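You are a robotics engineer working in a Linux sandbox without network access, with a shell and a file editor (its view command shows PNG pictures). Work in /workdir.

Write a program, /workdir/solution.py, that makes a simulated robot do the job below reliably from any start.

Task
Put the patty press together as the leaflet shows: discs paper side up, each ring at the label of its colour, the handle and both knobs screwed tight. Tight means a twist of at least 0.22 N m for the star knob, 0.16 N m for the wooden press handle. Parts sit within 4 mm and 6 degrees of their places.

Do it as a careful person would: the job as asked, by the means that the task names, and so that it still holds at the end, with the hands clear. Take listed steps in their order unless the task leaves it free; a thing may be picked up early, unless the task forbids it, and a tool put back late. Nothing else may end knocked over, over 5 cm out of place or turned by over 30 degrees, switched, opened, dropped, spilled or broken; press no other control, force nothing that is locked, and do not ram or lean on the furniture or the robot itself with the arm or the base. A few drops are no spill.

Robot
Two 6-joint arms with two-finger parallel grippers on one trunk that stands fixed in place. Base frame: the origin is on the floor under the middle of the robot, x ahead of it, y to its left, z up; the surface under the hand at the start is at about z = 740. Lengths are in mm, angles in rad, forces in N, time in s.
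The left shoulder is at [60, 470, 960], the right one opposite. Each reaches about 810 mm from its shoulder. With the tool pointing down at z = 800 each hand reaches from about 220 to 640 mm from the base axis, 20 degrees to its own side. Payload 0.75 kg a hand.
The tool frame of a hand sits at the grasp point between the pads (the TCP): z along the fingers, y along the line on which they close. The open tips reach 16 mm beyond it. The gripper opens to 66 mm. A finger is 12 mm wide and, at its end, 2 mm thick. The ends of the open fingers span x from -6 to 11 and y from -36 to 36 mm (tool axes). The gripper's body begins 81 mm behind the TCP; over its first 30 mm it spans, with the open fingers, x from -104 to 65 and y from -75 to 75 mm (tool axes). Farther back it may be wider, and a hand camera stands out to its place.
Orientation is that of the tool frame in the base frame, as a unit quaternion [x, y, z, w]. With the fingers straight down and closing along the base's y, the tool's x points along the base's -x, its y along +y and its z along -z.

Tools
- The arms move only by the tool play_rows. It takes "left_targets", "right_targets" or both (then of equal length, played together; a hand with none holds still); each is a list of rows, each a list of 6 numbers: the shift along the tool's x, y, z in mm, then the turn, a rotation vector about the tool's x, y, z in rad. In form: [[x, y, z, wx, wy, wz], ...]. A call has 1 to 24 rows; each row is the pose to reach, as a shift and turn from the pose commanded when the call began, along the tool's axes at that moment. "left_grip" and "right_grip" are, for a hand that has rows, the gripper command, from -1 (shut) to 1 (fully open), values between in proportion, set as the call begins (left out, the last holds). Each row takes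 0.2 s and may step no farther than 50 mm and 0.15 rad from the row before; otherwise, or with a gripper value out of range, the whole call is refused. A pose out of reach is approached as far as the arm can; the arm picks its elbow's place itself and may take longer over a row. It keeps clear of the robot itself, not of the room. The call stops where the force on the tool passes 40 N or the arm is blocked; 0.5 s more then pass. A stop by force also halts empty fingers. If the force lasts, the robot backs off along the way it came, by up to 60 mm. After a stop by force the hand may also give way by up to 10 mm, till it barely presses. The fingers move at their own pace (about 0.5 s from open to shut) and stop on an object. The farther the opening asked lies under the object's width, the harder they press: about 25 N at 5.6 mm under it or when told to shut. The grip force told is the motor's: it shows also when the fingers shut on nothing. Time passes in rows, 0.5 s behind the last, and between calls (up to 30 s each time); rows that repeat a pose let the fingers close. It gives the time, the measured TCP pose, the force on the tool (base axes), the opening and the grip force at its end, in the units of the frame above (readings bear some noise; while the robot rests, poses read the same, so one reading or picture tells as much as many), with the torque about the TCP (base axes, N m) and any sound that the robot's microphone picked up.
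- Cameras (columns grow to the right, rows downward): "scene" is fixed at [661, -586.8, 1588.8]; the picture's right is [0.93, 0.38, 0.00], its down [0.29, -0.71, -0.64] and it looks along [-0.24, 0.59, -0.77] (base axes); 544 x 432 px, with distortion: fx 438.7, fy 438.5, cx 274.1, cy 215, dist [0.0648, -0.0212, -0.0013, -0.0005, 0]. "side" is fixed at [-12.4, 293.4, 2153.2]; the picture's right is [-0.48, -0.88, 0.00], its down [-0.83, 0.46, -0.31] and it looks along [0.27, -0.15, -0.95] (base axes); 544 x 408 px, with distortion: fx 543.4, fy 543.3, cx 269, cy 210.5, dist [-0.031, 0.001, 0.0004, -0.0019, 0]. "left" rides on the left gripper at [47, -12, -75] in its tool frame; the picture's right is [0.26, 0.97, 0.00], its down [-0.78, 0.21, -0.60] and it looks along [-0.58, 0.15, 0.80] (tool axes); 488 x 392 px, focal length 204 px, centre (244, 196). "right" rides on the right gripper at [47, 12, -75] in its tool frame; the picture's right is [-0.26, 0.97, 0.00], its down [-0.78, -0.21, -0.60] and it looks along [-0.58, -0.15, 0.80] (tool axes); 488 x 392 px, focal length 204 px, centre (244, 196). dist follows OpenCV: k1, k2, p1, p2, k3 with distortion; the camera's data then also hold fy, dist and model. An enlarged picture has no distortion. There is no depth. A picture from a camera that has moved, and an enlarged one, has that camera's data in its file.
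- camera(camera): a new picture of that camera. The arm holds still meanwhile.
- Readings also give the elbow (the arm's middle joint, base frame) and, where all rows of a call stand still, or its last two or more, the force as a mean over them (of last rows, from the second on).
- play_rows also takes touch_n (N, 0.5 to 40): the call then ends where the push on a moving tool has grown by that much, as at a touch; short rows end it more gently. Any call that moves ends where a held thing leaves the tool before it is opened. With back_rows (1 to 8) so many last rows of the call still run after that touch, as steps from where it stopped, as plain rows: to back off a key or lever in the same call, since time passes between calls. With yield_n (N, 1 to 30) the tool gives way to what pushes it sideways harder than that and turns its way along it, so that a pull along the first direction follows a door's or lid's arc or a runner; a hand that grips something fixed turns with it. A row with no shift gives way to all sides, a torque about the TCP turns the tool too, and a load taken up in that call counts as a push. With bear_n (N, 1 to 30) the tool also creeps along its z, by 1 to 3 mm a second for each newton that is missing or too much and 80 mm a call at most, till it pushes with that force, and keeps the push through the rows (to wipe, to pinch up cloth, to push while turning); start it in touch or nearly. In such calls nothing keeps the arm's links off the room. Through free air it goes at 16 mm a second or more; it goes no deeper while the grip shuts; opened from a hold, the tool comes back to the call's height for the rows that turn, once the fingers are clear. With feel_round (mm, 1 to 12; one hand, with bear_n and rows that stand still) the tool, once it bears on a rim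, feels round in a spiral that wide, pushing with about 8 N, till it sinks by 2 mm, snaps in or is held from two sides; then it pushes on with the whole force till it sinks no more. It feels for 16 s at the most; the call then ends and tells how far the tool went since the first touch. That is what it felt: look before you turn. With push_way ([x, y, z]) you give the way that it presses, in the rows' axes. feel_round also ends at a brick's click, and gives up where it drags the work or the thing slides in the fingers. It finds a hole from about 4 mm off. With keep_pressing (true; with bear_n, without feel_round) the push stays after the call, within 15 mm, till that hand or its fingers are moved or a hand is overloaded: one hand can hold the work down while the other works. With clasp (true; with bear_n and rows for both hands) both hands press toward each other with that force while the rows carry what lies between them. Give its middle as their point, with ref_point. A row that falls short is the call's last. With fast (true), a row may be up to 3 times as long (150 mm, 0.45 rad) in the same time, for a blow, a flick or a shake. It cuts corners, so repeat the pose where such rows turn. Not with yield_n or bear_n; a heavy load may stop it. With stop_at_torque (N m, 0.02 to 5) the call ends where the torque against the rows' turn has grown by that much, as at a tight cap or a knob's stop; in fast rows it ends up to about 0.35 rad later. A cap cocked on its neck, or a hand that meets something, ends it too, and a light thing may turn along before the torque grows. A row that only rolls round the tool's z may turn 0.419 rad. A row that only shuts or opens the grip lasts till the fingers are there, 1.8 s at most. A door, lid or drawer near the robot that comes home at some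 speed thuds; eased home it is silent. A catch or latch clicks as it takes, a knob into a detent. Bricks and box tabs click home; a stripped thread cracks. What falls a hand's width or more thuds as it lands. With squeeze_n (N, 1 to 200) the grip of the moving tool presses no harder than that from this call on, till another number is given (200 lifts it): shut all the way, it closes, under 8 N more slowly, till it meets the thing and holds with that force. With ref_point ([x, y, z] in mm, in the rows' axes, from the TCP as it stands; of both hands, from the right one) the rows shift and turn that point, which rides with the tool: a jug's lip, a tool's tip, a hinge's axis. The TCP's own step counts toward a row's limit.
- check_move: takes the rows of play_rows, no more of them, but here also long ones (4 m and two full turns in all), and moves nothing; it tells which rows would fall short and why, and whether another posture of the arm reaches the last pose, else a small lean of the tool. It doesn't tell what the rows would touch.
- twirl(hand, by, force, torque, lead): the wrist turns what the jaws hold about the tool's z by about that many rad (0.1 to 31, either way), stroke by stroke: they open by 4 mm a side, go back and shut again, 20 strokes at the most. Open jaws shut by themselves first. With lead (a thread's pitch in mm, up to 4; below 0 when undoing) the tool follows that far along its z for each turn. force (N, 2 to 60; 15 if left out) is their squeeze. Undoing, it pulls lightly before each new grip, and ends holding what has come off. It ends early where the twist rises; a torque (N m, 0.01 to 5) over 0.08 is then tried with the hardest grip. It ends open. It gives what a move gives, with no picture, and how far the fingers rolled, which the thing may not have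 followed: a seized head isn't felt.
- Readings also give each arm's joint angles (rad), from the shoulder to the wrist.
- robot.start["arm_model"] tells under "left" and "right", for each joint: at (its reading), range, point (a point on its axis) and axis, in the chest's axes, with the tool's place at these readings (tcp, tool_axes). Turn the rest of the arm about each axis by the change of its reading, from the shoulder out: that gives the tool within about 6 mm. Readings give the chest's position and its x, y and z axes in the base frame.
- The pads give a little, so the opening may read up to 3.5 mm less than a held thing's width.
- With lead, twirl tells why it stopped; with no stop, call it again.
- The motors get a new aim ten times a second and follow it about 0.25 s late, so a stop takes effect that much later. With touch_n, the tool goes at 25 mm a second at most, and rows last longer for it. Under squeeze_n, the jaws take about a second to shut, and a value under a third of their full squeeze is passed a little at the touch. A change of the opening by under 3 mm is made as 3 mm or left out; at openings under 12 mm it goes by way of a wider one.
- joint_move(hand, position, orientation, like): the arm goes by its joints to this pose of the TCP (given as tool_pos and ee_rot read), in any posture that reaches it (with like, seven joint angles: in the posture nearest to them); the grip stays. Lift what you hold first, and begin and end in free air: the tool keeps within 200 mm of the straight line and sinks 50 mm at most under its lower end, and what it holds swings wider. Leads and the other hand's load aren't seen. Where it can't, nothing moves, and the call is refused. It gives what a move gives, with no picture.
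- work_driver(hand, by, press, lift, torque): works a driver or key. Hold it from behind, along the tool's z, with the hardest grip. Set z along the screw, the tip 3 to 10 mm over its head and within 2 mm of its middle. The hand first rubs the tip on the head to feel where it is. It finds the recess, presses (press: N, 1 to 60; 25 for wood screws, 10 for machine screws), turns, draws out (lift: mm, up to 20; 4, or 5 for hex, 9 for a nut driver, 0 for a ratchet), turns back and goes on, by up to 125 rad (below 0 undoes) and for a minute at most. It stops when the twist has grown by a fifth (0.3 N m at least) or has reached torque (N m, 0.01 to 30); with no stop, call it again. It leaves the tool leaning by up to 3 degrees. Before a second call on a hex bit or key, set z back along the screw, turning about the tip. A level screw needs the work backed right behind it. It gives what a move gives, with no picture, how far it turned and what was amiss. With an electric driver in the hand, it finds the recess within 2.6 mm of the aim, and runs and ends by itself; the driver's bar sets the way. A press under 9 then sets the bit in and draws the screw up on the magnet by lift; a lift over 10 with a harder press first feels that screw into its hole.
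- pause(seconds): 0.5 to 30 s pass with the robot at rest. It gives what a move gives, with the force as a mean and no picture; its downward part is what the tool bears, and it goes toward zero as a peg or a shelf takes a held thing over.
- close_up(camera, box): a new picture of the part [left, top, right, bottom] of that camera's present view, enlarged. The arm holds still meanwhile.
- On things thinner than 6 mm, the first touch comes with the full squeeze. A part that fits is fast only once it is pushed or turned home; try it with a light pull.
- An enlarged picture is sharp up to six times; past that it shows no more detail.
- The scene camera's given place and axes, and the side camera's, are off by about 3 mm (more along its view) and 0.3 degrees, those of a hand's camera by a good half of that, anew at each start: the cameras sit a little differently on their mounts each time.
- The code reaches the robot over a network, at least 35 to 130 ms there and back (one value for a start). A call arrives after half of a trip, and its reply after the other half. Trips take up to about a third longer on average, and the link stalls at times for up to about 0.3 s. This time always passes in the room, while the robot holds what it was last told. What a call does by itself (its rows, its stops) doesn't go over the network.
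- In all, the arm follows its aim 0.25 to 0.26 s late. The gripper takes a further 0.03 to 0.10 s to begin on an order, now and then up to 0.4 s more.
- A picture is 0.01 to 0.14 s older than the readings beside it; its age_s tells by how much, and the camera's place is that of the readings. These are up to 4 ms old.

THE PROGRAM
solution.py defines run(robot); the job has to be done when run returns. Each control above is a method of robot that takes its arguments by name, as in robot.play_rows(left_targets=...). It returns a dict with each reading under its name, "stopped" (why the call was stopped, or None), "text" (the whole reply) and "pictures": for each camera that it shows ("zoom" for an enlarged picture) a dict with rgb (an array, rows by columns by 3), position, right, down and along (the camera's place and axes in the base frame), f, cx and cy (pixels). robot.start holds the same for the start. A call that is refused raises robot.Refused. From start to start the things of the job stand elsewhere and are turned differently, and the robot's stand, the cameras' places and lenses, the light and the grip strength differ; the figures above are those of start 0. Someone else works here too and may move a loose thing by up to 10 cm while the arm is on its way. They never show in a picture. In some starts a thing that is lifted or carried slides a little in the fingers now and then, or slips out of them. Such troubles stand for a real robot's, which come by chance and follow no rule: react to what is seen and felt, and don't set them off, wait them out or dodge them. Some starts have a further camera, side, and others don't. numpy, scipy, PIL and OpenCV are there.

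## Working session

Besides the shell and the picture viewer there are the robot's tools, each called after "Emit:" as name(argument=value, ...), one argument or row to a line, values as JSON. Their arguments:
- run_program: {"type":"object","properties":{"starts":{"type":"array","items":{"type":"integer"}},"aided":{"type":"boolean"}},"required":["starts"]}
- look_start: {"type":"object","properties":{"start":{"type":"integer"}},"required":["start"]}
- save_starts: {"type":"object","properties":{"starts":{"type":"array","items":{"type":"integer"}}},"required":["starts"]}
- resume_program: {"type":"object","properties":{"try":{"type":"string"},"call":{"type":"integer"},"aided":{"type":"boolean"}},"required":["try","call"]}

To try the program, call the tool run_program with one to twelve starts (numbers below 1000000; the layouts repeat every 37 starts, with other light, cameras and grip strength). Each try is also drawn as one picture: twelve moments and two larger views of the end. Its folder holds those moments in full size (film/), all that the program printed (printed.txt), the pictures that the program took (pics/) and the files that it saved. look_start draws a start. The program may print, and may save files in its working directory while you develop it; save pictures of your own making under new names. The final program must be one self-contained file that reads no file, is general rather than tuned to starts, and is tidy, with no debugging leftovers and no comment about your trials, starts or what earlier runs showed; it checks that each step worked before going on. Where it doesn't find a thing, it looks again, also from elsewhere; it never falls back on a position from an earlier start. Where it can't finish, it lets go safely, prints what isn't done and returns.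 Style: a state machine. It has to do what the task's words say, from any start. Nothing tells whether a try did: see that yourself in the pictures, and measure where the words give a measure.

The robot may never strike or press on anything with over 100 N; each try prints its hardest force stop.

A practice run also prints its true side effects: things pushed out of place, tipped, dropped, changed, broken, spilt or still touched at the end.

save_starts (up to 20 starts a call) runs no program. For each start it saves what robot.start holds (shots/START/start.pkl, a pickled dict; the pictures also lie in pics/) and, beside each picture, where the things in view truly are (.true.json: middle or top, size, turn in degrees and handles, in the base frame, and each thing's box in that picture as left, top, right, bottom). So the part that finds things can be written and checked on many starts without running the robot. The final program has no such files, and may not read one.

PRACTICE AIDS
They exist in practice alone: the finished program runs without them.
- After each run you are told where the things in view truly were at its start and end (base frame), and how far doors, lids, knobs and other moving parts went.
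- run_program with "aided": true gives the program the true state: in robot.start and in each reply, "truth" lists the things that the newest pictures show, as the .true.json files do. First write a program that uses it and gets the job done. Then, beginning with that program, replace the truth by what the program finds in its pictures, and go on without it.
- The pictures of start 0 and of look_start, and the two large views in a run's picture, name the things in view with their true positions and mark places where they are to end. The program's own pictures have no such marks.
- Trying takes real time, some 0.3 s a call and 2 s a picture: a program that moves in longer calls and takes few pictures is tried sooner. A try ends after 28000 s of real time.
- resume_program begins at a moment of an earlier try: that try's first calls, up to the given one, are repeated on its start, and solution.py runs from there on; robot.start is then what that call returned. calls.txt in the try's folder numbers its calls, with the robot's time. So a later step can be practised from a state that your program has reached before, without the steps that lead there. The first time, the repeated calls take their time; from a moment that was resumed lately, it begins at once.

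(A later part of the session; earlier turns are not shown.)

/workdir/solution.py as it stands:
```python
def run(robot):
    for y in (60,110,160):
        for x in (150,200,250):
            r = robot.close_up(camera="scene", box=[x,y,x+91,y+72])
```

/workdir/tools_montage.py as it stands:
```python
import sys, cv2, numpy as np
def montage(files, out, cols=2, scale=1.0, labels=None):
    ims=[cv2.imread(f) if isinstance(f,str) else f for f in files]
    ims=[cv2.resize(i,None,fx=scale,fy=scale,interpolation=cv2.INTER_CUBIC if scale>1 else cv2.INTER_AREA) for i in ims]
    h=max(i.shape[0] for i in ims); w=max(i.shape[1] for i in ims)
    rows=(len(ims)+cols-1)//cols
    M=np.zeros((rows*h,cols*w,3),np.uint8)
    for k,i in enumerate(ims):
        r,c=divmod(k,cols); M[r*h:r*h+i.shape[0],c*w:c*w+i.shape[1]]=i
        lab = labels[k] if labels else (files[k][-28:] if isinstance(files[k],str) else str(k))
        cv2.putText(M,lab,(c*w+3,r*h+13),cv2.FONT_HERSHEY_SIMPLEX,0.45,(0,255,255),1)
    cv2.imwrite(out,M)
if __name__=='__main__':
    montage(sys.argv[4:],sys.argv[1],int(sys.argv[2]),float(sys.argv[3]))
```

View /workdir/tmp/m.png

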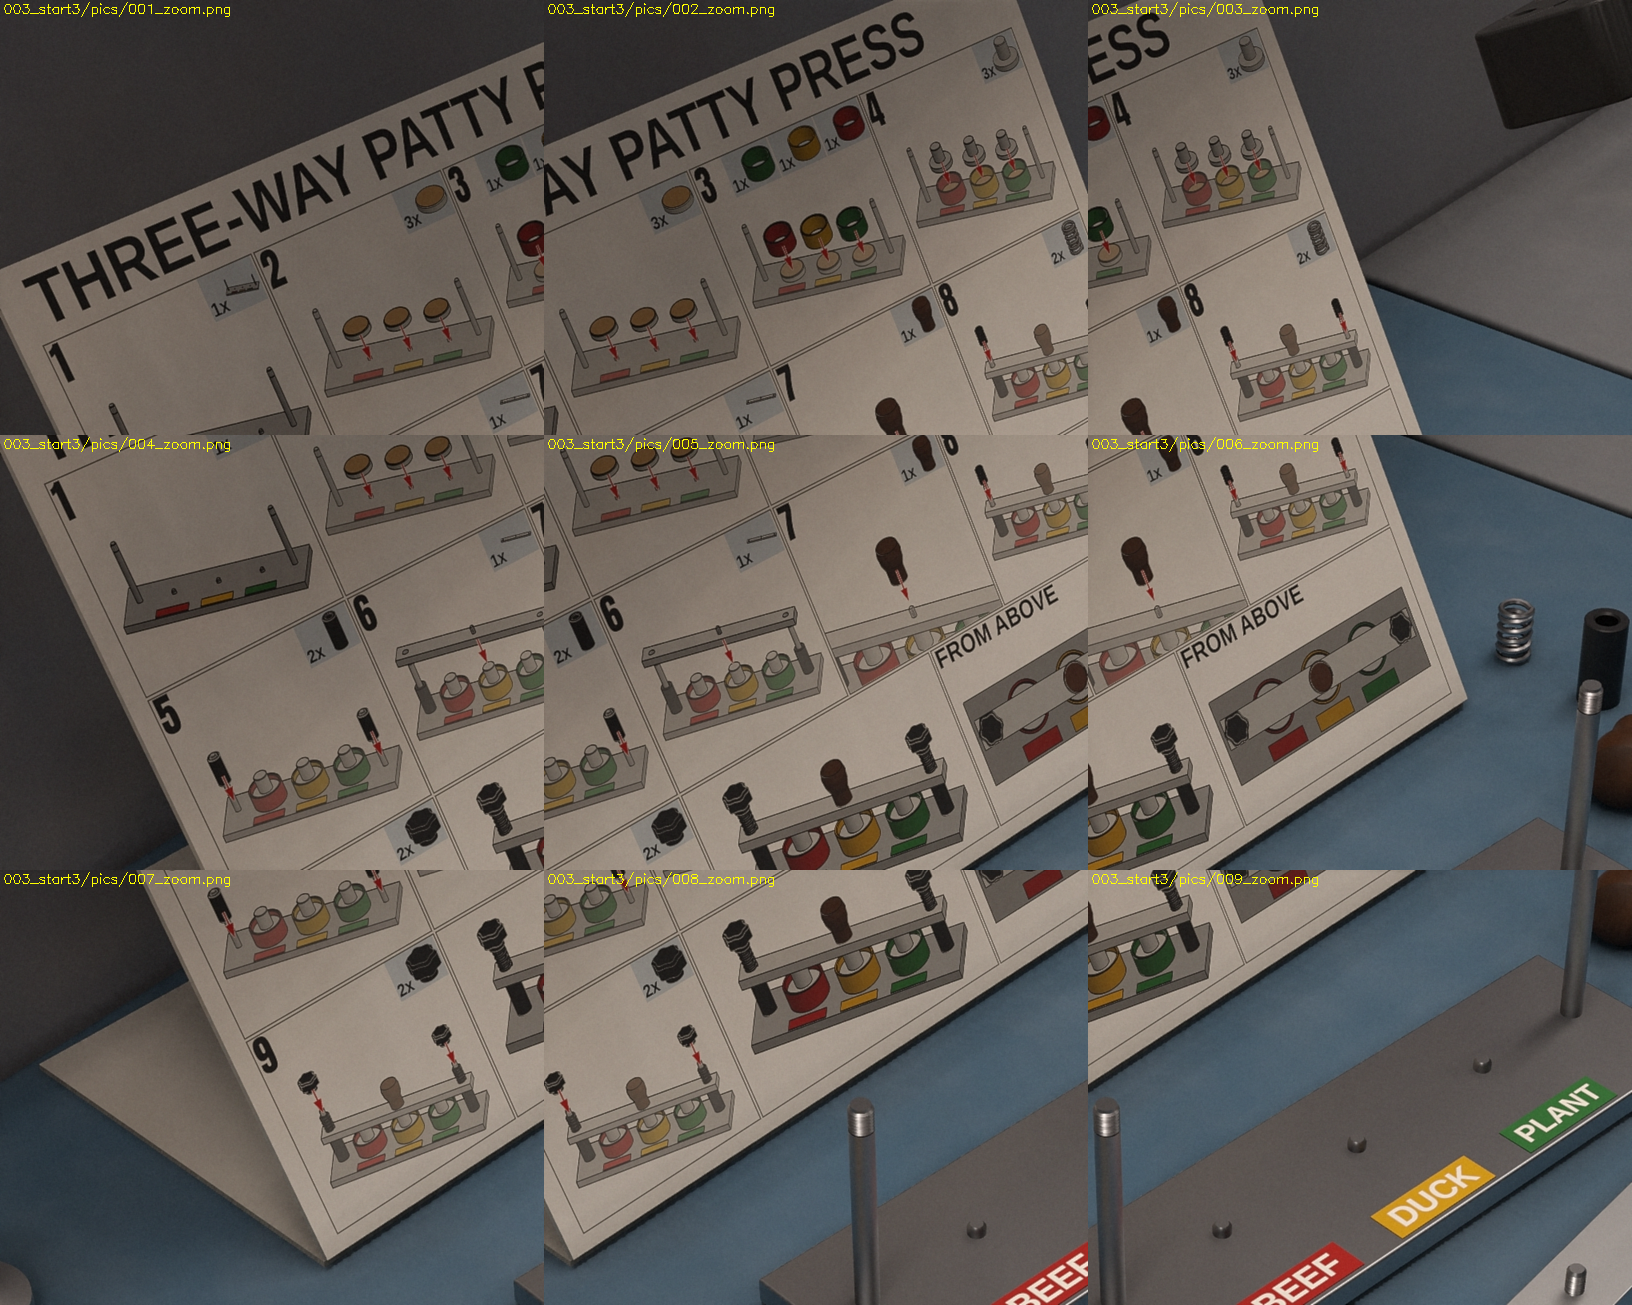

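```bash
cd /workdir; python3 - <<'EOF'
import pickle, json, numpy as np, glob
try:
    import matplotlib; print('mpl')
except Exception as e: print(e)
import cv2
from tools_montage import montage
ims=[]
for s in range(20):
    T={}
    for f in glob.glob(f'shots/{s}/pics/*.true.json'):
        for t in json.load(open(f))['things']:
            T[(t['name'],tuple(t['centre']))]=t
    names={}
    for (n,c),t in T.items(): names.setdefault(n,[]).append(t)
    im=np.full((330,500,3),255,np.uint8)
    P=lambda x,y:(int(250-y*0.4),int(340-x*0.4+20))
    for (n,c),t in T.items():
        col={'lifter disc':(120,180,230),'red mould ring':(0,0,200),'yellow mould ring':(0,200,220),'green mould ring':(0,150,0),'press follower':(150,150,150),'stop sleeve':(0,0,0),'press spring':(200,100,0),'star knob':(100,0,100)}.get(n,(60,60,60))
        if t['size'][0]>100 or 'handle' in n:
            b=cv2.boxPoints(((c[0],c[1]),(t['size'][0],t['size'][1]),t['yaw']))
            cv2.polylines(im,[np.array([P(*p) for p in b])],True,col,1)
        else: cv2.circle(im,P(c[0],c[1]),int(t['size'][0]*0.2),col,-1)
    for y in (470,-470): cv2.circle(im,P(60,y),int(700*.4),(200,200,200),1)
    ims.append(im)
    other={n:[(t['centre'],t['size'],t['yaw'],t['tilt']) for t in v] for n,v in names.items() if n in('patty press base','press bar') or 'handle' in n or any(t['tilt'] for t in v) or n not in ('lifter disc','red mould ring','yellow mould ring','green mould ring','press follower','stop sleeve','press spring','star knob')}
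    print(s,other)
montage(ims,'tmp/m.png',4,0.85)
EOF
python3 tools_montage.py tmp/m2.png 4 0.8 shots/{9,10,11,12,13,14,15,16,17,18,19}/pics/000_scene.png
```

```text
No module named 'matplotlib'
0 {'patty press base': [([478.0, -7.0, 797.0], [320.0, 96.0, 114.0], -85.0, 0)], 'press bar': [([329.0, 2.0, 752.0], [310.0, 34.0, 24.0], -89.0, 0)]}
1 {'patty press base': [([433.0, -48.0, 797.0], [320.0, 96.0, 114.0], -89.0, 0)], 'press bar': [([290.0, -50.0, 752.0], [310.0, 34.0, 24.0], -90.0, 0)]}
2 {'patty press base': [([509.0, -43.0, 797.0], [320.0, 96.0, 114.0], -94.0, 0)], 'press bar': [([331.0, 2.0, 752.0], [310.0, 34.0, 24.0], -90.0, 0)]}
3 {'patty press base': [([550.0, 35.0, 797.0], [320.0, 96.0, 114.0], -98.0, 0)], 'press bar': [([440.0, 50.0, 752.0], [310.0, 34.0, 24.0], -90.0, 0)]}
4 {'patty press base': [([514.0, -9.0, 797.0], [320.0, 96.0, 114.0], -85.0, 0)], 'press bar': [([395.0, 2.0, 752.0], [310.0, 34.0, 24.0], -100.0, 0)]}
5 {'patty press base': [([524.0, 9.0, 797.0], [320.0, 96.0, 114.0], -89.0, 0)], 'press bar': [([401.0, 8.0, 752.0], [310.0, 34.0, 24.0], -91.0, 0)]}
6 {'patty press base': [([505.0, -80.0, 797.0], [320.0, 96.0, 114.0], -86.0, 0)], 'press bar': [([405.0, -66.0, 752.0], [310.0, 34.0, 24.0], -89.0, 0)]}
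7 {'patty press base': [([445.0, -11.0, 797.0], [320.0, 96.0, 114.0], -90.0, 0)], 'press bar': [([300.0, 32.0, 752.0], [310.0, 34.0, 24.0], -94.0, 0)]}
8 {'patty press base': [([456.0, -97.0, 797.0], [320.0, 96.0, 114.0], 80.0, 0)], 'press bar': [([311.0, -74.0, 752.0], [310.0, 34.0, 24.0], -95.0, 0)]}
9 {'patty press base': [([516.0, -134.0, 797.0], [320.0, 96.0, 114.0], -91.0, 0)], 'press bar': [([379.0, -145.0, 752.0], [310.0, 34.0, 24.0], 79.0, 0)]}
10 {'patty press base': [([498.0, -53.0, 797.0], [320.0, 96.0, 114.0], -90.0, 0)], 'press bar': [([396.0, -54.0, 752.0], [310.0, 34.0, 24.0], -88.0, 0)]}
11 {'patty press base': [([475.0, -57.0, 797.0], [320.0, 96.0, 114.0], -88.0, 0)], 'press bar': [([342.0, -76.0, 752.0], [310.0, 34.0, 24.0], -103.0, 0)]}
12 {'patty press base': [([506.0, -23.0, 797.0], [320.0, 96.0, 114.0], -92.0, 0)], 'press bar': [([409.0, -2.0, 752.0], [310.0, 34.0, 24.0], -88.0, 0)]}
13 {'patty press base': [([430.0, -49.0, 797.0], [320.0, 96.0, 114.0], 90.0, 0)], 'press bar': [([304.0, -40.0, 752.0], [310.0, 34.0, 24.0], -93.0, 0)]}
14 {'patty press base': [([526.0, -11.0, 797.0], [320.0, 96.0, 114.0], -90.0, 0)], 'press bar': [([368.0, -8.0, 752.0], [310.0, 34.0, 24.0], -83.0, 0)]}
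15 {'patty press base': [([479.0, -221.0, 797.0], [320.0, 96.0, 114.0], -76.0, 0)], 'press bar': [([327.0, -56.0, 752.0], [310.0, 34.0, 24.0], -86.0, 0)]}
16 {'patty press base': [([396.0, -47.0, 797.0], [320.0, 96.0, 114.0], 98.0, 0)], 'press bar': [([293.0, -105.0, 752.0], [310.0, 34.0, 24.0], -89.0, 0)]}
17 {'patty press base': [([502.0, -7.0, 797.0], [320.0, 96.0, 114.0], -99.0, 0)], 'press bar': [([381.0, -55.0, 752.0], [310.0, 34.0, 24.0], 96.0, 0)]}
18 {'patty press base': [([535.0, -11.0, 797.0], [320.0, 96.0, 114.0], -88.0, 0)], 'press bar': [([390.0, 0.0, 752.0], [310.0, 34.0, 24.0], -90.0, 0)]}
19 {'patty press base': [([450.0, -95.0, 797.0], [320.0, 96.0, 114.0], -97.0, 0)], 'press bar': [([340.0, -50.0, 752.0], [310.0, 34.0, 24.0], -90.0, 0)]}
```

View /workdir/tmp/m.png

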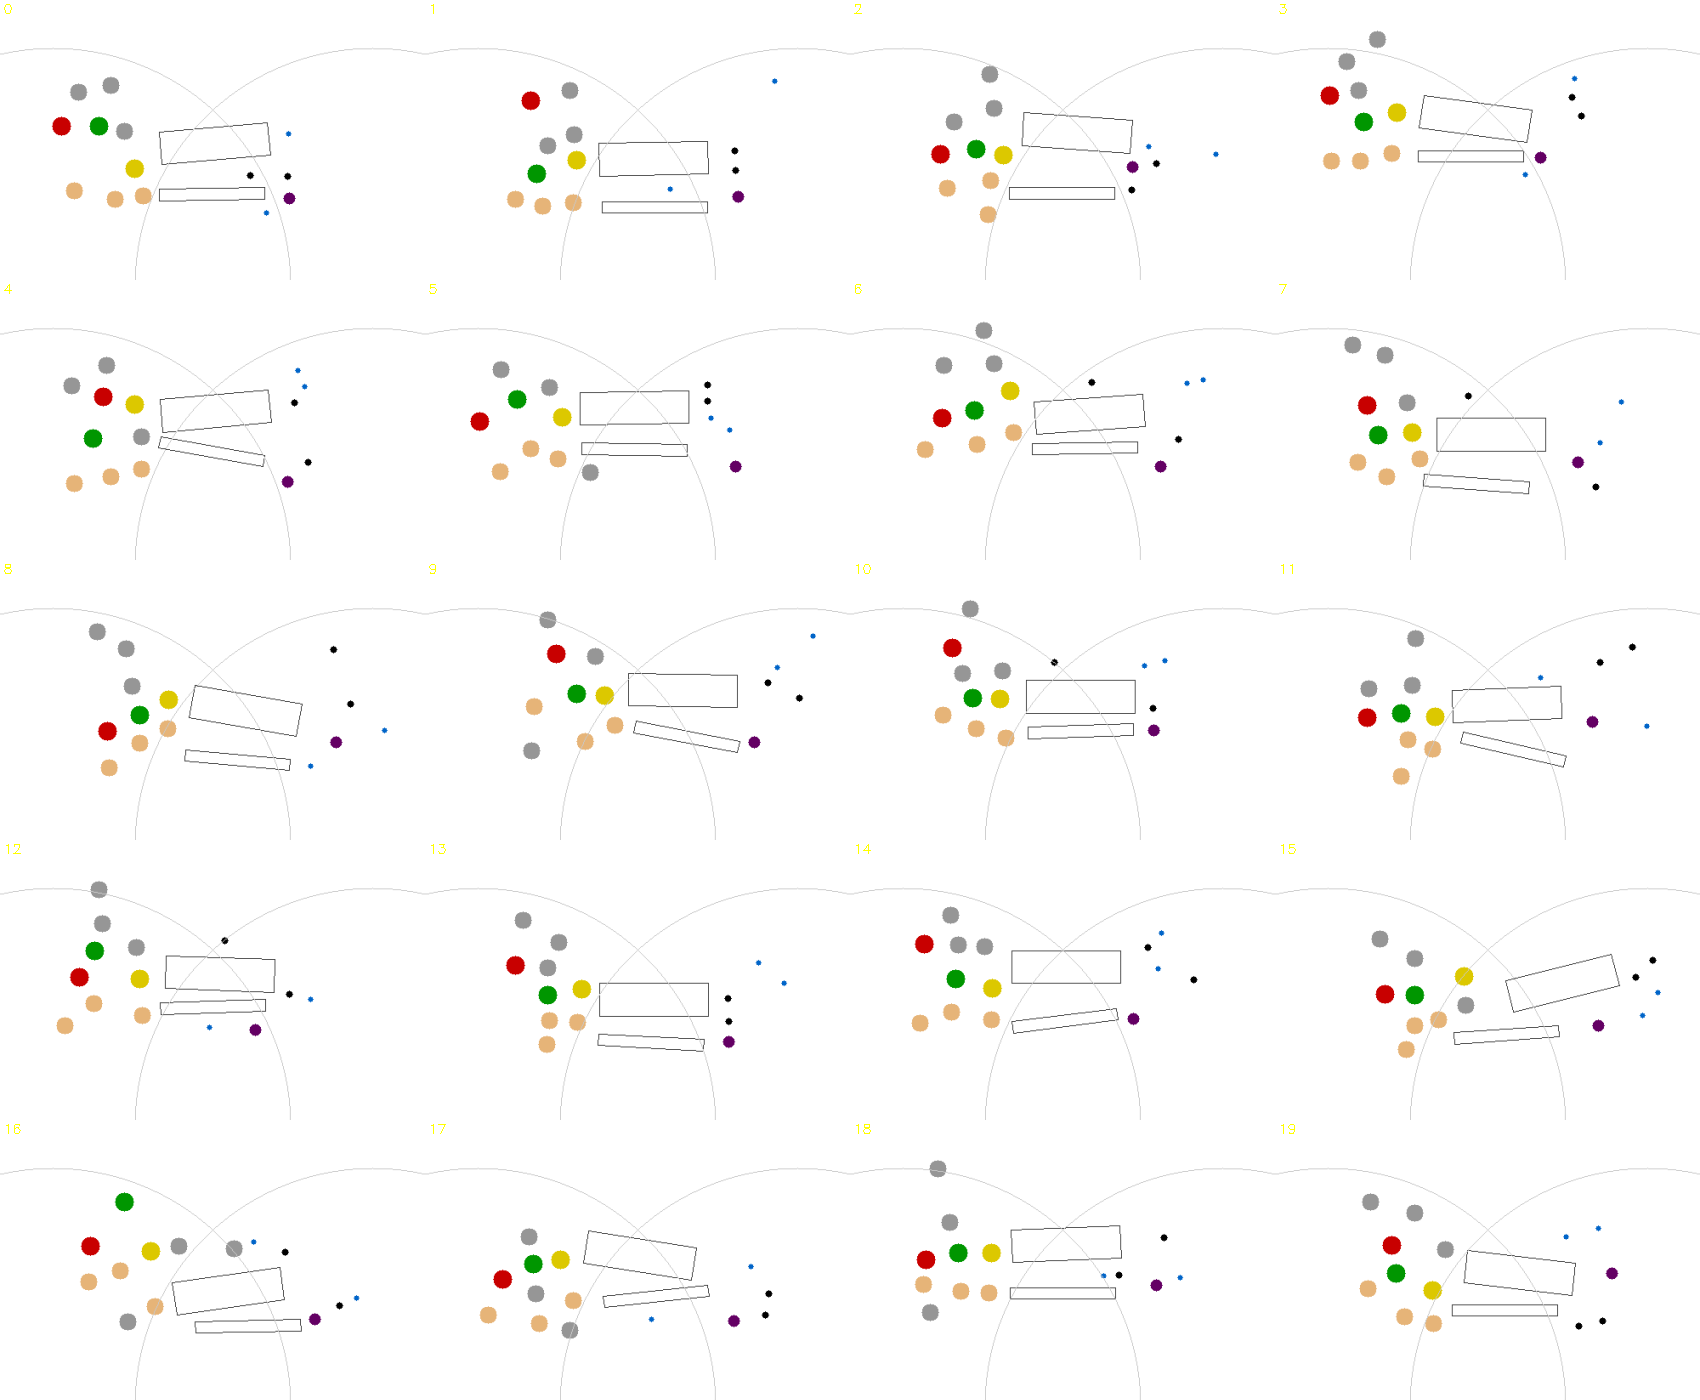

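View /workdir/tmp/m2.png

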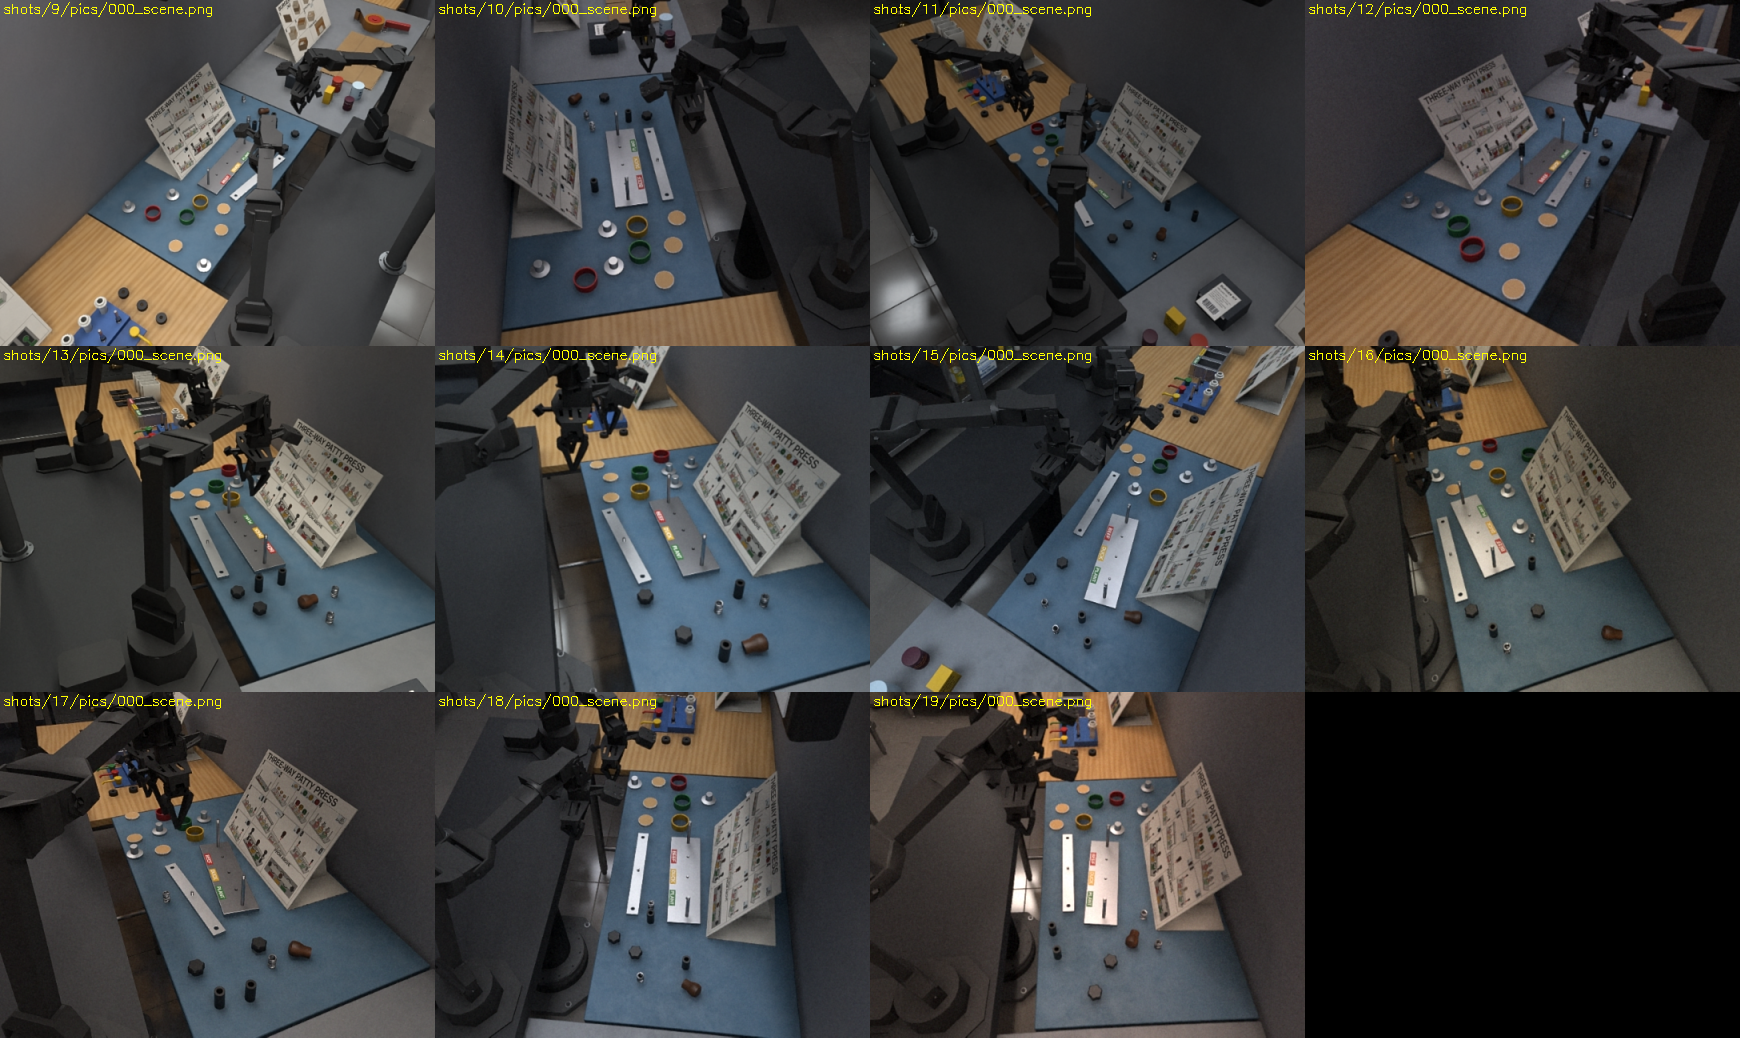

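```bash
cd /workdir; pip list 2>/dev/null | head -30; which gcc g++ cc; mkdir -p exp; cat > exp/lib0.py <<'EOF'
import numpy as np, pickle, math, time
from scipy.spatial.transform import Rotation as Rot
np.set_printoptions(precision=2, suppress=True, linewidth=200)
SH={'left':np.array([60,470,960.]),'right':np.array([60,-470,960.])}
def Rz(a): return Rot.from_rotvec([0,0,a]).as_matrix()
def Ry(a): return Rot.from_rotvec([0,a,0]).as_matrix()
DOWN=np.diag([-1.,1,-1])
def ori(yaw,lean=0): return Rz(yaw)@Ry(-lean)@DOWN
def radial(h,p): return math.atan2(p[1]-SH[h][1],p[0]-SH[h][0])
class Bot:
    def __init__(s,robot):
        s.r=robot; s.last=robot.start; s.log=[]
        s.cmd={h:s.pose(h) for h in SH}
    def pose(s,h): return np.array(s.last[h+'_tool_pos'],float),Rot.from_quat(s.last[h+'_ee_rot']).as_matrix()
    def note(s,r,tag):
        if 'left_tool_pos' in r or 'right_tool_pos' in r: s.last={**s.last,**r}
        s.log.append((tag,{k:v for k,v in r.items()},{h:s.cmd[h] for h in SH}))
        return r
    def go(s,h,p,R=None,step=30,hold=0,grip=None,**kw):
        p=np.array(p,float); p0,R0=s.cmd[h]
        if R is None: R=R0
        w=Rot.from_matrix(R0.T@R).as_rotvec()
        n=max(1,int(np.ceil(max(np.linalg.norm(p-p0)/step,np.linalg.norm(w)/0.12))))
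        P=[(p0+(p-p0)*k/n,R0@Rot.from_rotvec(w*k/n).as_matrix()) for k in range(1,n+1)]+[(p,R)]*hold
        return s.path(h,P,grip,**kw)
    def path(s,h,P,grip=None,**kw):
        while P:
            p0,R0=s.cmd[h]; part,P=P[:24],P[24:]
            rows=[[*map(float,R0.T@(q-p0)),*map(float,Rot.from_matrix(R0.T@Q).as_rotvec())] for q,Q in part]
            a={h+'_targets':rows}
            if grip is not None: a[h+'_grip']=grip
            r=s.r.play_rows(**a,**kw); s.cmd[h]=part[-1]; s.note(r,'go')
            if r['stopped']:
                print('STOP',r['stopped']); s.cmd[h]=s.pose(h); break
        return r
    def err(s,h):
        p,R=s.pose(h); return p-s.cmd[h][0], np.degrees(Rot.from_matrix(R@s.cmd[h][1].T).as_rotvec())
    def show(s,h,tag=''):
        print(tag,h,'pos',s.pose(h)[0],'err',*s.err(h),'F',np.array(s.last[h+'_ft_force']),'T',np.array(s.last[h+'_wrist_torque']),'w',s.last[h+'_gripper_width'],s.last[h+'_grasp_force'],'t',s.last['clock'])
    def pic(s,c,box=None):
        r=s.r.camera(camera=c) if box is None else s.r.close_up(camera=c,box=list(box))
        s.note(r,'pic '+c); return r['pictures'][c if box is None else 'zoom']
    def save(s): pickle.dump(s.log,open('log.pkl','wb'))
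EOF
cat exp/lib0.py > solution.py; cat >> solution.py <<'EOF'
def run(robot):
    b=Bot(robot); t0=time.time()
    h='left'
    r=b.go(h,[380,100,900],ori(radial(h,[380,100])))
    print(r['text']); print(list(r), list(r.get('pictures',{})))
    b.show(h); r=b.r.camera(camera='left'); print(r['text']); print(list(r))
    r=robot.check_move(left_targets=[[-300,0,0,0,0,0]]); print(r['text'], list(r))
    # small steps
    for ax in range(3):
        for sg in (1,-1):
            for k in range(6):
                d=np.zeros(3); d[ax]=sg*1.5
                b.go(h,b.cmd[h][0]+d); b.show(h,f'ax{ax} {sg}')
    print('real',time.time()-t0)
    r=b.r.pause(seconds=3); b.note(r,'p'); b.show(h,'pause')
    for p,l in (([400,20,880],20),([400,60,860],0),([330,100,900],10),([420,150,880],0),([430,0,850],30),([450,-60,870],40),([350,30,950],10)):
        b.go(h,p,ori(radial(h,p),np.radians(l))); b.show(h,'big'); b.pic(h)
    b.go(h,[300,300,1000],ori(0))
    h='right'
    for p,l in (([400,-20,900],20),([400,-60,880],0),([330,-100,900],10),([420,-180,900],0),([430,0,850],30),([350,-30,950],10)):
        b.go(h,p,ori(radial(h,p),np.radians(l))); b.show(h,'big'); b.pic(h)
    print('real',time.time()-t0)
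    b.save()
EOF
```

```text
which: no gcc in (/usr/local/sbin:/usr/local/bin:/usr/sbin:/usr/bin:/sbin:/bin)
which: no g++ in (/usr/local/sbin:/usr/local/bin:/usr/sbin:/usr/bin:/sbin:/bin)
which: no cc in (/usr/local/sbin:/usr/local/bin:/usr/sbin:/usr/bin:/sbin:/bin)
```

Emit:
run_program(
  starts=[0],
  aided=true,
)

```text
start 0: the program ran to its end; ended at 61 s after 67 calls; force stops 0; side effects: none; picture: runs/004_start0/film.png
truly, at the start (base frame, mm): patty press base middle [478.0, -7.0, 797.0], turned -85.0 degrees; lifter disc middle [325.0, 203.0, 744.0], turned -91.0 degrees; red mould ring middle [529.0, 443.0, 753.0], turned 151.0 degrees; press follower middle [515.0, 260.0, 758.0], turned 180.0 degrees; lifter disc middle [315.0, 286.0, 744.0], turned 29.0 degrees; yellow mould ring middle [403.0, 228.0, 753.0], turned 83.0 degrees; press follower middle [648.0, 298.0, 758.0], turned -125.0 degrees; lifter disc middle [338.0, 406.0, 744.0], turned 63.0 degrees; green mould ring middle [529.0, 334.0, 753.0], turned -94.0 degrees; press follower middle [628.0, 393.0, 758.0], turned 13.0 degrees; press bar middle [329.0, 2.0, 752.0], turned -89.0 degrees; stop sleeve middle [382.0, -221.0, 763.0], turned -53.0 degrees; press spring middle [507.0, -224.0, 755.0], turned 157.0 degrees; stop sleeve middle [383.0, -112.0, 763.0], turned 24.0 degrees; press spring middle [274.0, -159.0, 755.0], turned 51.0 degrees; star knob middle [317.0, -226.0, 752.0], turned -45.0 degrees
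truly, at the end (base frame, mm): patty press base middle [478.0, -7.0, 797.0], turned -85.0 degrees; lifter disc middle [325.0, 203.0, 744.0], turned -91.0 degrees; red mould ring middle [529.0, 443.0, 753.0], turned 151.0 degrees; press follower middle [515.0, 260.0, 758.0], turned 180.0 degrees; lifter disc middle [315.0, 286.0, 744.0], turned 29.0 degrees; yellow mould ring middle [403.0, 228.0, 753.0], turned 83.0 degrees; press follower middle [648.0, 298.0, 758.0], turned -125.0 degrees; lifter disc middle [338.0, 406.0, 744.0], turned 63.0 degrees; green mould ring middle [529.0, 334.0, 753.0], turned -94.0 degrees; press follower middle [628.0, 393.0, 758.0], turned 13.0 degrees; press bar middle [329.0, 2.0, 752.0], turned -89.0 degrees; stop sleeve middle [382.0, -221.0, 763.0], turned -53.0 degrees; press spring middle [507.0, -224.0, 755.0], turned 157.0 degrees; stop sleeve middle [383.0, -112.0, 763.0], turned 24.0 degrees; press spring middle [274.0, -159.0, 755.0], turned 51.0 degrees; star knob middle [317.0, -226.0, 752.0], turned -45.0 degrees
0.37 0.11] F [-1.6  2.6 -2.3] T [0.06 0.07 0.  ] w 65.9 0.1 t 29.3
ax2 -1 left pos [380.5 101.3 904.4] err [ 0.5  1.3 -0.1] [0.14 0.31 0.11] F [-0.2  2.2  0.7] T [ 0.23  0.15 -0.02] w 65.9 0.1 t 30.2
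ax2 -1 left pos [381.3 100.5 904.5] err [1.3 0.5 1.5] [-0.1   0.05  0.11] F [ 0.5 -1.3  1.7] T [0.2  0.14 0.  ] w 65.9 0.1 t 31.1
ax2 -1 left pos [381.7 100.  904.4] err [1.7 0.  2.9] [-0.15 -0.06  0.11] F [ 2.8 -2.8  2.6] T [ 0.21  0.16 -0.02] w 65.9 0.1 t 31.9
ax2 -1 left pos [382.2  99.6 904.2] err [ 2.2 -0.4  4.2] [-0.35 -0.22  0.11] F [ 2.7 -2.4  3.4] T [ 0.19  0.2  -0.04] w 65.9 0.0 t 32.8
real 15.72290563583374
pause left pos [381.9  99.7 903.1] err [ 1.9 -0.3  3.1] [-0.3  -0.11  0.11] F [ 1.  -1.4  1.9] T [0.17 0.14 0.  ] w 65.9 0.1 t 36.4
big left pos [401.1  20.8 883.6] err [1.1 0.8 3.6] [0.26 0.21 0.16] F [-3.9  6.1  1.2] T [0.18 0.21 0.02] w 65.9 0.0 t 37.9
big left pos [399.4  58.9 862.6] err [-0.6 -1.1  2.6] [ 0.01 -0.26 -0.08] F [-9.9 11.9 -0.3] T [-0.21 -0.06  0.01] w 65.9 0.0 t 39.2
big left pos [330.1  98.5 895.6] err [ 0.1 -1.5 -4.4] [ 0.82  0.44 -0.16] F [ 7.  -9.4 -1.4] T [ 0.13  0.12 -0.01] w 65.9 0.1 t 40.6
big left pos [418.2 148.9 881.4] err [-1.8 -1.1  1.4] [-0.4  -0.09  0.05] F [-8.6  8.7 -0.5] T [-0.19 -0.08  0.01] w 65.9 0.0 t 42.2
big left pos [428.5   2.6 853.1] err [-1.5  2.6  3.1] [0.45 0.41 0.03] F [-7.5  9.4  1. ] T [0.1  0.22 0.01] w 65.9 0.0 t 44.1
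big left pos [451.3 -55.3 870.9] err [1.3 4.7 0.9] [0.48 0.25 0.28] F [-7.9 10.1  1.5] T [ 0.19  0.11 -0.04] w 65.9 0.0 t 45.5
big left pos [351.2  30.2 937.2] err [  1.2   0.2 -12.8] [1.16 0.39 0.01] F [ 3.  -3.2 -5.2] T [-0.2  -0.07  0.01] w 65.9 0.1 t 47.5
big right pos [397.3 -21.4 900.5] err [-2.7 -1.4  0.5] [-0.47  0.34 -0.01] F [ -8.9 -10.4   1. ] T [-0.24  0.07  0.01] w 65.9 0.0 t 52.7
big right pos [400.  -58.7 880.6] err [0.  1.3 0.6] [0.21 0.1  0.08] F [-10.2 -12.6  -2.1] T [ 0.12 -0.14  0.  ] w 65.9 0.0 t 54.0
big right pos [332.3 -99.2 893.8] err [ 2.3  0.8 -6.2] [-0.96  0.76 -0.08] F [ 7.6 10.9 -1.9] T [-0.16  0.11  0.02] w 65.9 0.2 t 55.4
big right pos [ 417.1 -181.5  898.5] err [-2.9 -1.5 -1.5] [ 0.14  0.29 -0.21] F [-9.1 -7.9 -0.8] T [ 0.19 -0.15 -0.04] w 65.9 0.1 t 57.1
big right pos [428.9  -3.8 850.4] err [-1.1 -3.8  0.4] [-0.48  0.4   0.07] F [ -8.9 -10.3   1.9] T [-0.14  0.16  0.  ] w 65.9 0.0 t 59.3
big right pos [349.3 -31.9 936.8] err [ -0.7  -1.9 -13.2] [-1.53  0.85 -0.15] F [ 0.1  1.2 -6.3] T [ 0.08 -0.05  0.  ] w 65.9 0.1 t 61.1
real 33.12081217765808
```

```bash
cd /workdir; ls runs; d=$(ls -d runs/* | tail -1); cat $d/printed.txt | cut -c1-220; ls $d $d/pics
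```

```text
002_start0
003_start3
004_start0
clock: 2.2
left_tool_pos: [379.3, 101.9, 901.8]
left_ee_rot: [0.413, 0.911, 0.001, -0.002]
left_ft_force: [-7.2, 8.6, -0.1]
left_wrist_torque: [0.23, 0.14, -0.02]
left_gripper_width: 65.9
left_grasp_force: 0.2
left_joint angles: [0.857, 0.522, 0.0, 1.349, 0.0, 1.274, 0.003]
left_elbow: [192.0, 318.1, 1190.0]
right_tool_pos: [319.0, -151.2, 1066.6]
right_ee_rot: [-0.002, 1.0, -0.006, -0.004]
right_ft_force: [0.7, 0.4, -0.5]
right_wrist_torque: [0.0, 0.03, 0.02]
right_gripper_width: 65.9
right_grasp_force: 0.1
right_joint angles: [0.888, 0.188, 0.0, 1.307, 0.0, 1.662, 0.885]
right_elbow: [131.9, -381.0, 1244.0]
left joints allow a turn about the tool's z of: [2.967, -2.967]
chest position: [0.1, 0.1, 960.1]
chest axes: [[1.0, 0.0, 0.0], [0.0, 1.0, 0.0], [0.0, 0.0, 1.0]]
['stopped', 'text', 'clock', 'left_tool_pos', 'left_ee_rot', 'left_ft_force', 'left_wrist_torque', 'left_gripper_width', 'left_grasp_force', 'left_joint angles', 'left_elbow', 'right_tool_pos', 'right_ee_rot', 'right_ft_
 left pos [379.3 101.9 901.8] err [-0.7  1.9  1.8] [0.2  0.16 0.37] F [-7.2  8.6 -0.1] T [ 0.23  0.14 -0.02] w 65.9 0.2 t 2.2
taken
['stopped', 'text', 'taken', 'truth', 'pictures']
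left hand would fall short: row 1 (row 1: the arm is stretched; short by 201.0 mm and 0.0 rad; no clear posture reaches the last pose from here) ['stopped', 'text', 'left hand would fall short', 'truth', 'pictures']
ax0 1 left pos [379.7 100.8 901.8] err [-1.8  0.8  1.8] [0.05 0.1  0.22] F [-7.7  9.4 -0.2] T [0.14 0.04 0.  ] w 65.9 0.1 t 3.3
ax0 1 left pos [381.   99.5 901.7] err [-2.  -0.5  1.7] [-0.05 -0.1   0.11] F [-8.5  8.8 -0.7] T [-0.03 -0.12  0.01] w 65.9 0.1 t 4.1
ax0 1 left pos [382.7  98.6 902.4] err [-1.8 -1.4  2.4] [-0.2  -0.16  0.11] F [-8.6 10.2 -1.2] T [-0.17 -0.2   0.02] w 65.9 0.2 t 5.0
ax0 1 left pos [384.1  98.6 902.1] err [-1.9 -1.4  2.1] [-0.2  -0.16  0.11] F [-8.3  9.  -1.8] T [-0.18 -0.22  0.01] w 65.9 0.0 t 5.8
ax0 1 left pos [385.7  98.9 901.8] err [-1.8 -1.1  1.8] [-0.2  -0.16  0.11] F [-9.3  9.2 -1.8] T [-0.15 -0.22  0.01] w 65.9 0.0 t 6.7
ax0 1 left pos [386.9  99.  901.4] err [-2.1 -1.   1.4] [-0.2  -0.16  0.11] F [-9.4  9.3 -0.5] T [-0.16 -0.27  0.03] w 65.9 0.0 t 7.5
ax0 -1 left pos [387.   99.  901.4] err [-0.5 -1.   1.4] [-0.2  -0.16  0.11] F [-4.2  3.6  0.8] T [ 0.06 -0.03  0.01] w 65.9 0.2 t 8.3
ax0 -1 left pos [387.   99.  901.3] err [ 1.  -1.   1.3] [-0.2  -0.16  0.11] F [ 2.4 -2.3  2. ] T [0.08 0.   0.  ] w 65.9 0.0 t 9.2
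ax0 -1 left pos [386.3  99.3 900.5] err [ 1.8 -0.7  0.5] [-0.05 -0.1   0.11] F [ 5.4 -4.7  0.3] T [ 0.2   0.11 -0.07] w 65.9 0.1 t 10.1
ax0 -1 left pos [385.2 100.3 898.7] err [ 2.2  0.3 -1.3] [0.2  0.16 0.11] F [ 6.2 -6.4  1.7] T [ 0.2   0.15 -0.04] w 65.9 0.0 t 10.9
ax0 -1 left pos [383.4 101.4 895.9] err [ 1.9  1.4 -4.1] [0.4  0.32 0.11] F [ 7.6 -8.9  0.2] T [0.22 0.14 0.03] w 65.9 0.1 t 11.7
ax0 -1 left pos [381.1 101.1 894.1] err [ 1.1  1.1 -5.9] [0.6  0.48 0.11] F [  9.8 -10.7  -0.9] T [ 0.18  0.12 -0.03] w 65.9 0.0 t 12.5
ax1 1 left pos [380.6 101.5 893.4] err [ 0.6  0.  -6.6] [0.6  0.48 0.11] F [  9.3 -11.2  -1.2] T [0.26 0.17 0.  ] w 65.9 0.0 t 13.3
ax1 1 left pos [379.6 102.5 892. ] err [-0.4 -0.5 -8. ] [0.65 0.59 0.11] F [ 10.1 -12.8  -1.5] T [ 0.21  0.16 -0.01] w 65.9 0.1 t 14.2
ax1 1 left pos [379.1 103.3 892.3] err [-0.9 -1.2 -7.7] [0.65 0.59 0.11] F [ 10.2 -11.8  -1.8] T [ 0.24  0.16 -0.02] w 65.9 0.1 t 15.0
ax1 1 left pos [379.8 105.1 892.5] err [-0.2 -0.9 -7.5] [0.65 0.59 0.11] F [ 10.6 -11.8  -1.5] T [ 0.22  0.16 -0.01] w 65.9 0.1 t 15.9
ax1 1 left pos [380.1 106.4 891.9] err [ 0.1 -1.1 -8.1] [0.65 0.59 0.11] F [ 10.4 -12.1  -1.9] T [ 0.25  0.13 -0.01] w 65.9 0.1 t 16.7
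ax1 1 left pos [379.2 107.3 892.9] err [-0.8 -1.7 -7.1] [0.65 0.59 0.11] F [ 10.  -12.8  -0.6] T [0.25 0.15 0.02] w 65.9 0.1 t 17.6
ax1 -1 left pos [379.4 107.5 893. ] err [-0.6  0.  -7. ] [0.65 0.59 0.11] F [ 5.3 -6.5 -2.2] T [ 0.14  0.1  -0.01] w 65.9 0.0 t 18.5
ax1 -1 left pos [379.5 107.5 893.2] err [-0.5  1.5 -6.8] [0.6  0.48 0.11] F [ 0.7 -1.5 -3.2] T [ 0.   -0.07  0.02] w 65.9 0.0 t 19.3
ax1 -1 left pos [379.8 107.1 894. ] err [-0.2  2.6 -6. ] [0.6  0.48 0.11] F [-1.3  3.1 -5.1] T [-0.15 -0.2   0.  ] w 65.9 0.1 t 20.2
ax1 -1 left pos [380.7 105.8 895.3] err [ 0.7  2.8 -4.7] [0.4  0.32 0.11] F [-3.8  5.3 -4. ] T [-0.16 -0.21 -0.01] w 65.9 0.1 t 21.0
ax1 -1 left pos [380.6 103.7 897. ] err [ 0.6  2.2 -3. ] [0.2  0.16 0.11] F [-5.1  7.6 -3.3] T [-0.14 -0.2  -0.02] w 65.9 0.0 t 21.9
ax1 -1 left pos [380.1 102.9 897.5] err [ 0.1  2.9 -2.5] [0.2  0.16 0.11] F [-5.1  7.2 -2.8] T [-0.09 -0.16  0.02] w 65.9 0.0 t 22.7
ax2 1 left pos [380.5 101.8 899.7] err [ 0.5  1.8 -1.8] [0.05 0.1  0.11] F [-5.7  7.  -2.7] T [-0.21 -0.2  -0.01] w 65.9 0.1 t 23.5
ax2 1 left pos [380.4 102.  900.8] err [ 0.4  2.  -2.2] [0.2  0.16 0.11] F [-5.3  5.7 -2.9] T [-0.18 -0.17 -0.01] w 65.9 0.1 t 24.4
ax2 1 left pos [380.2 102.1 901.2] err [ 0.2  2.1 -3.3] [0.2  0.16 0.11] F [-4.   7.1 -3. ] T [-0.15 -0.18 -0.01] w 65.9 0.0 t 25.2
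ax2 1 left pos [379.9 102.4 901.7] err [-0.1  2.4 -4.3] [0.25 0.26 0.11] F [-4.3  5.4 -2.3] T [-0.18 -0.19 -0.03] w 65.9 0.1 t 26.0
ax2 1 left pos [379.6 102.7 902. ] err [-0.4  2.7 -5.5] [0.45 0.43 0.11] F [-3.8  4.6 -4.1] T [-0.21 -0.18 -0.02] w 65.9 0.0 t 26.8
ax2 1 left pos [380.3 101.9 903.9] err [ 0.3  1.9 -5.1] [0.45 0.43 0.11] F [-1.7  2.2 -4.1] T [-0.19 -0.22 -0.03] w 65.9 0.1 t 27.7
ax2 -1 left pos [380.3 101.8 904.1] err [ 0.3  1.8 -3.4] [0.29 0.37 0.11] F [-1.2  0.7 -2.5] T [ 0.01 -0.05 -0.03] w 65.9 0.1 t 28.5
ax2 -1 left pos [380.3 101.7 904.2] err [ 0.3  1.7 -1.8] [0.29 0.37 0.11] F [-1.6  2.6 -2.3] T [0.06 0.07 0.  ] w 65.9 0.1 t 29.3
ax2 -1 left pos [380.5 101.3 904.4] err [ 0.5  1.3 -0.1] [0.14 0.31 0.11] F [-0.2  2.2  0.7] T [ 0.23  0.15 -0.02] w 65.9 0.1 t 30.2
ax2 -1 left pos [381.3 100.5 904.5] err [1.3 0.5 1.5] [-0.1   0.05  0.11] F [ 0.5 -1.3  1.7] T [0.2  0.14 0.  ] w 65.9 0.1 t 31.1
ax2 -1 left pos [381.7 100.  904.4] err [1.7 0.  2.9] [-0.15 -0.06  0.11] F [ 2.8 -2.8  2.6] T [ 0.21  0.16 -0.02] w 65.9 0.1 t 31.9
ax2 -1 left pos [382.2  99.6 904.2] err [ 2.2 -0.4  4.2] [-0.35 -0.22  0.11] F [ 2.7 -2.4  3.4] T [ 0.19  0.2  -0.04] w 65.9 0.0 t 32.8
real 15.72290563583374
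pause left pos [381.9  99.7 903.1] err [ 1.9 -0.3  3.1] [-0.3  -0.11  0.11] F [ 1.  -1.4  1.9] T [0.17 0.14 0.  ] w 65.9 0.1 t 36.4
big left pos [401.1  20.8 883.6] err [1.1 0.8 3.6] [0.26 0.21 0.16] F [-3.9  6.1  1.2] T [0.18 0.21 0.02] w 65.9 0.0 t 37.9
big left pos [399.4  58.9 862.6] err [-0.6 -1.1  2.6] [ 0.01 -0.26 -0.08] F [-9.9 11.9 -0.3] T [-0.21 -0.06  0.01] w 65.9 0.0 t 39.2
big left pos [330.1  98.5 895.6] err [ 0.1 -1.5 -4.4] [ 0.82  0.44 -0.16] F [ 7.  -9.4 -1.4] T [ 0.13  0.12 -0.01] w 65.9 0.1 t 40.6
big left pos [418.2 148.9 881.4] err [-1.8 -1.1  1.4] [-0.4  -0.09  0.05] F [-8.6  8.7 -0.5] T [-0.19 -0.08  0.01] w 65.9 0.0 t 42.2
big left pos [428.5   2.6 853.1] err [-1.5  2.6  3.1] [0.45 0.41 0.03] F [-7.5  9.4  1. ] T [0.1  0.22 0.01] w 65.9 0.0 t 44.1
big left pos [451.3 -55.3 870.9] err [1.3 4.7 0.9] [0.48 0.25 0.28] F [-7.9 10.1  1.5] T [ 0.19  0.11 -0.04] w 65.9 0.0 t 45.5
big left pos [351.2  30.2 937.2] err [  1.2   0.2 -12.8] [1.16 0.39 0.01] F [ 3.  -3.2 -5.2] T [-0.2  -0.07  0.01] w 65.9 0.1 t 47.5
big right pos [397.3 -21.4 900.5] err [-2.7 -1.4  0.5] [-0.47  0.34 -0.01] F [ -8.9 -10.4   1. ] T [-0.24  0.07  0.01] w 65.9 0.0 t 52.7
big right pos [400.  -58.7 880.6] err [0.  1.3 0.6] [0.21 0.1  0.08] F [-10.2 -12.6  -2.1] T [ 0.12 -0.14  0.  ] w 65.9 0.0 t 54.0
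big right pos [332.3 -99.2 893.8] err [ 2.3  0.8 -6.2] [-0.96  0.76 -0.08] F [ 7.6 10.9 -1.9] T [-0.16  0.11  0.02] w 65.9 0.2 t 55.4
big right pos [ 417.1 -181.5  898.5] err [-2.9 -1.5 -1.5] [ 0.14  0.29 -0.21] F [-9.1 -7.9 -0.8] T [ 0.19 -0.15 -0.04] w 65.9 0.1 t 57.1
big right pos [428.9  -3.8 850.4] err [-1.1 -3.8  0.4] [-0.48  0.4   0.07] F [ -8.9 -10.3   1.9] T [-0.14  0.16  0.  ] w 65.9 0.0 t 59.3
big right pos [349.3 -31.9 936.8] err [ -0.7  -1.9 -13.2] [-1.53  0.85 -0.15] F [ 0.1  1.2 -6.3] T [ 0.08 -0.05  0.  ] w 65.9 0.1 t 61.1
real 33.12081217765808
runs/004_start0:
calls.txt
film
film.png
log.pkl
pics
printed.txt
solution.py

runs/004_start0/pics:
000_left.json
000_left.png
000_right.json
000_right.png
000_scene.json
000_scene.png
000_side.json
000_side.png
002_left.json
002_left.png
049_left.json
049_left.png
051_left.json
051_left.png
053_left.json
053_left.png
055_left.json
055_left.png
058_left.json
058_left.png
060_left.json
060_left.png
062_left.json
062_left.png
066_right.json
066_right.png
068_right.json
068_right.png
071_right.json
071_right.png
073_right.json
073_right.png
075_right.json
075_right.png
078_right.json
078_right.png
```

```bash
cd /workdir; python3 tools_montage.py tmp/m.png 4 0.9 runs/004_start0/pics/0{02,49,51,53,55,58,60,62}_left.png runs/004_start0/pics/0{66,71,73,75}_right.png; python3 -c "
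import pickle
L=pickle.load(open('runs/004_start0/log.pkl','rb'))
t=L[1][1] if 'truth' in L[1][1] else None
print(L[0][1].keys()); print(str(L[-1][1]['truth'])[:900])"; python3 -c "import sys; print(sys.version); help('modules')" 2>/dev/null | tr -s ' \n' ' ' | tr ' ' '\n' | grep -v '^_' | tr '\n' ' ' | cut -c1-3000 | grep -o -i -E "torch|numba|sklearn|skimage|mujoco|jax|matplotlib|PIL|cv2|scipy" | sort -u
```

```text
dict_keys(['stopped', 'text', 'clock', 'left_tool_pos', 'left_ee_rot', 'left_ft_force', 'left_wrist_torque', 'left_gripper_width', 'left_grasp_force', 'left_joint angles', 'left_elbow', 'right_tool_pos', 'right_ee_rot', 'right_ft_force', 'right_wrist_torque', 'right_gripper_width', 'right_grasp_force', 'right_joint angles', 'right_elbow', "left joints allow a turn about the tool's z of", 'chest position', 'chest axes', 'truth', 'pictures'])
[{'name': 'patty press base', 'centre': [478.0, -7.0, 797.0], 'size': [320.0, 96.0, 114.0], 'yaw': -85.0, 'tilt': 0, 'foot_top_z': [740.0, 854.0]}, {'name': 'lifter disc', 'centre': [325.0, 203.0, 744.0], 'size': [50.0, 50.0, 9.0], 'yaw': -91.0, 'tilt': 0, 'foot_top_z': [740.0, 749.0]}, {'name': 'red mould ring', 'centre': [529.0, 443.0, 753.0], 'size': [59.0, 59.0, 26.0], 'yaw': 151.0, 'tilt': 0, 'foot_top_z': [740.0, 766.0]}, {'name': 'press follower', 'centre': [515.0, 260.0, 758.0], 'size': [50.0, 50.0, 36.0], 'yaw': 180.0, 'tilt': 0, 'foot_top_z': [740.0, 776.0]}, {'name': 'lifter disc', 'centre': [315.0, 286.0, 744.0], 'size': [50.0, 50.0, 9.0], 'yaw': 29.0, 'tilt': 0, 'foot_top_z': [740.0, 749.0]}, {'name': 'yellow mould ring', 'centre': [403.0, 228.0, 753.0], 'size': [59.0, 59.0, 26.0], 'yaw': 83.0, 'tilt': 0, 'foot_top_z': [740.0, 766.0]}, {'name': 'press follower', 'centre': [6
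PIL
cv2
mujoco
pil
scipy
```

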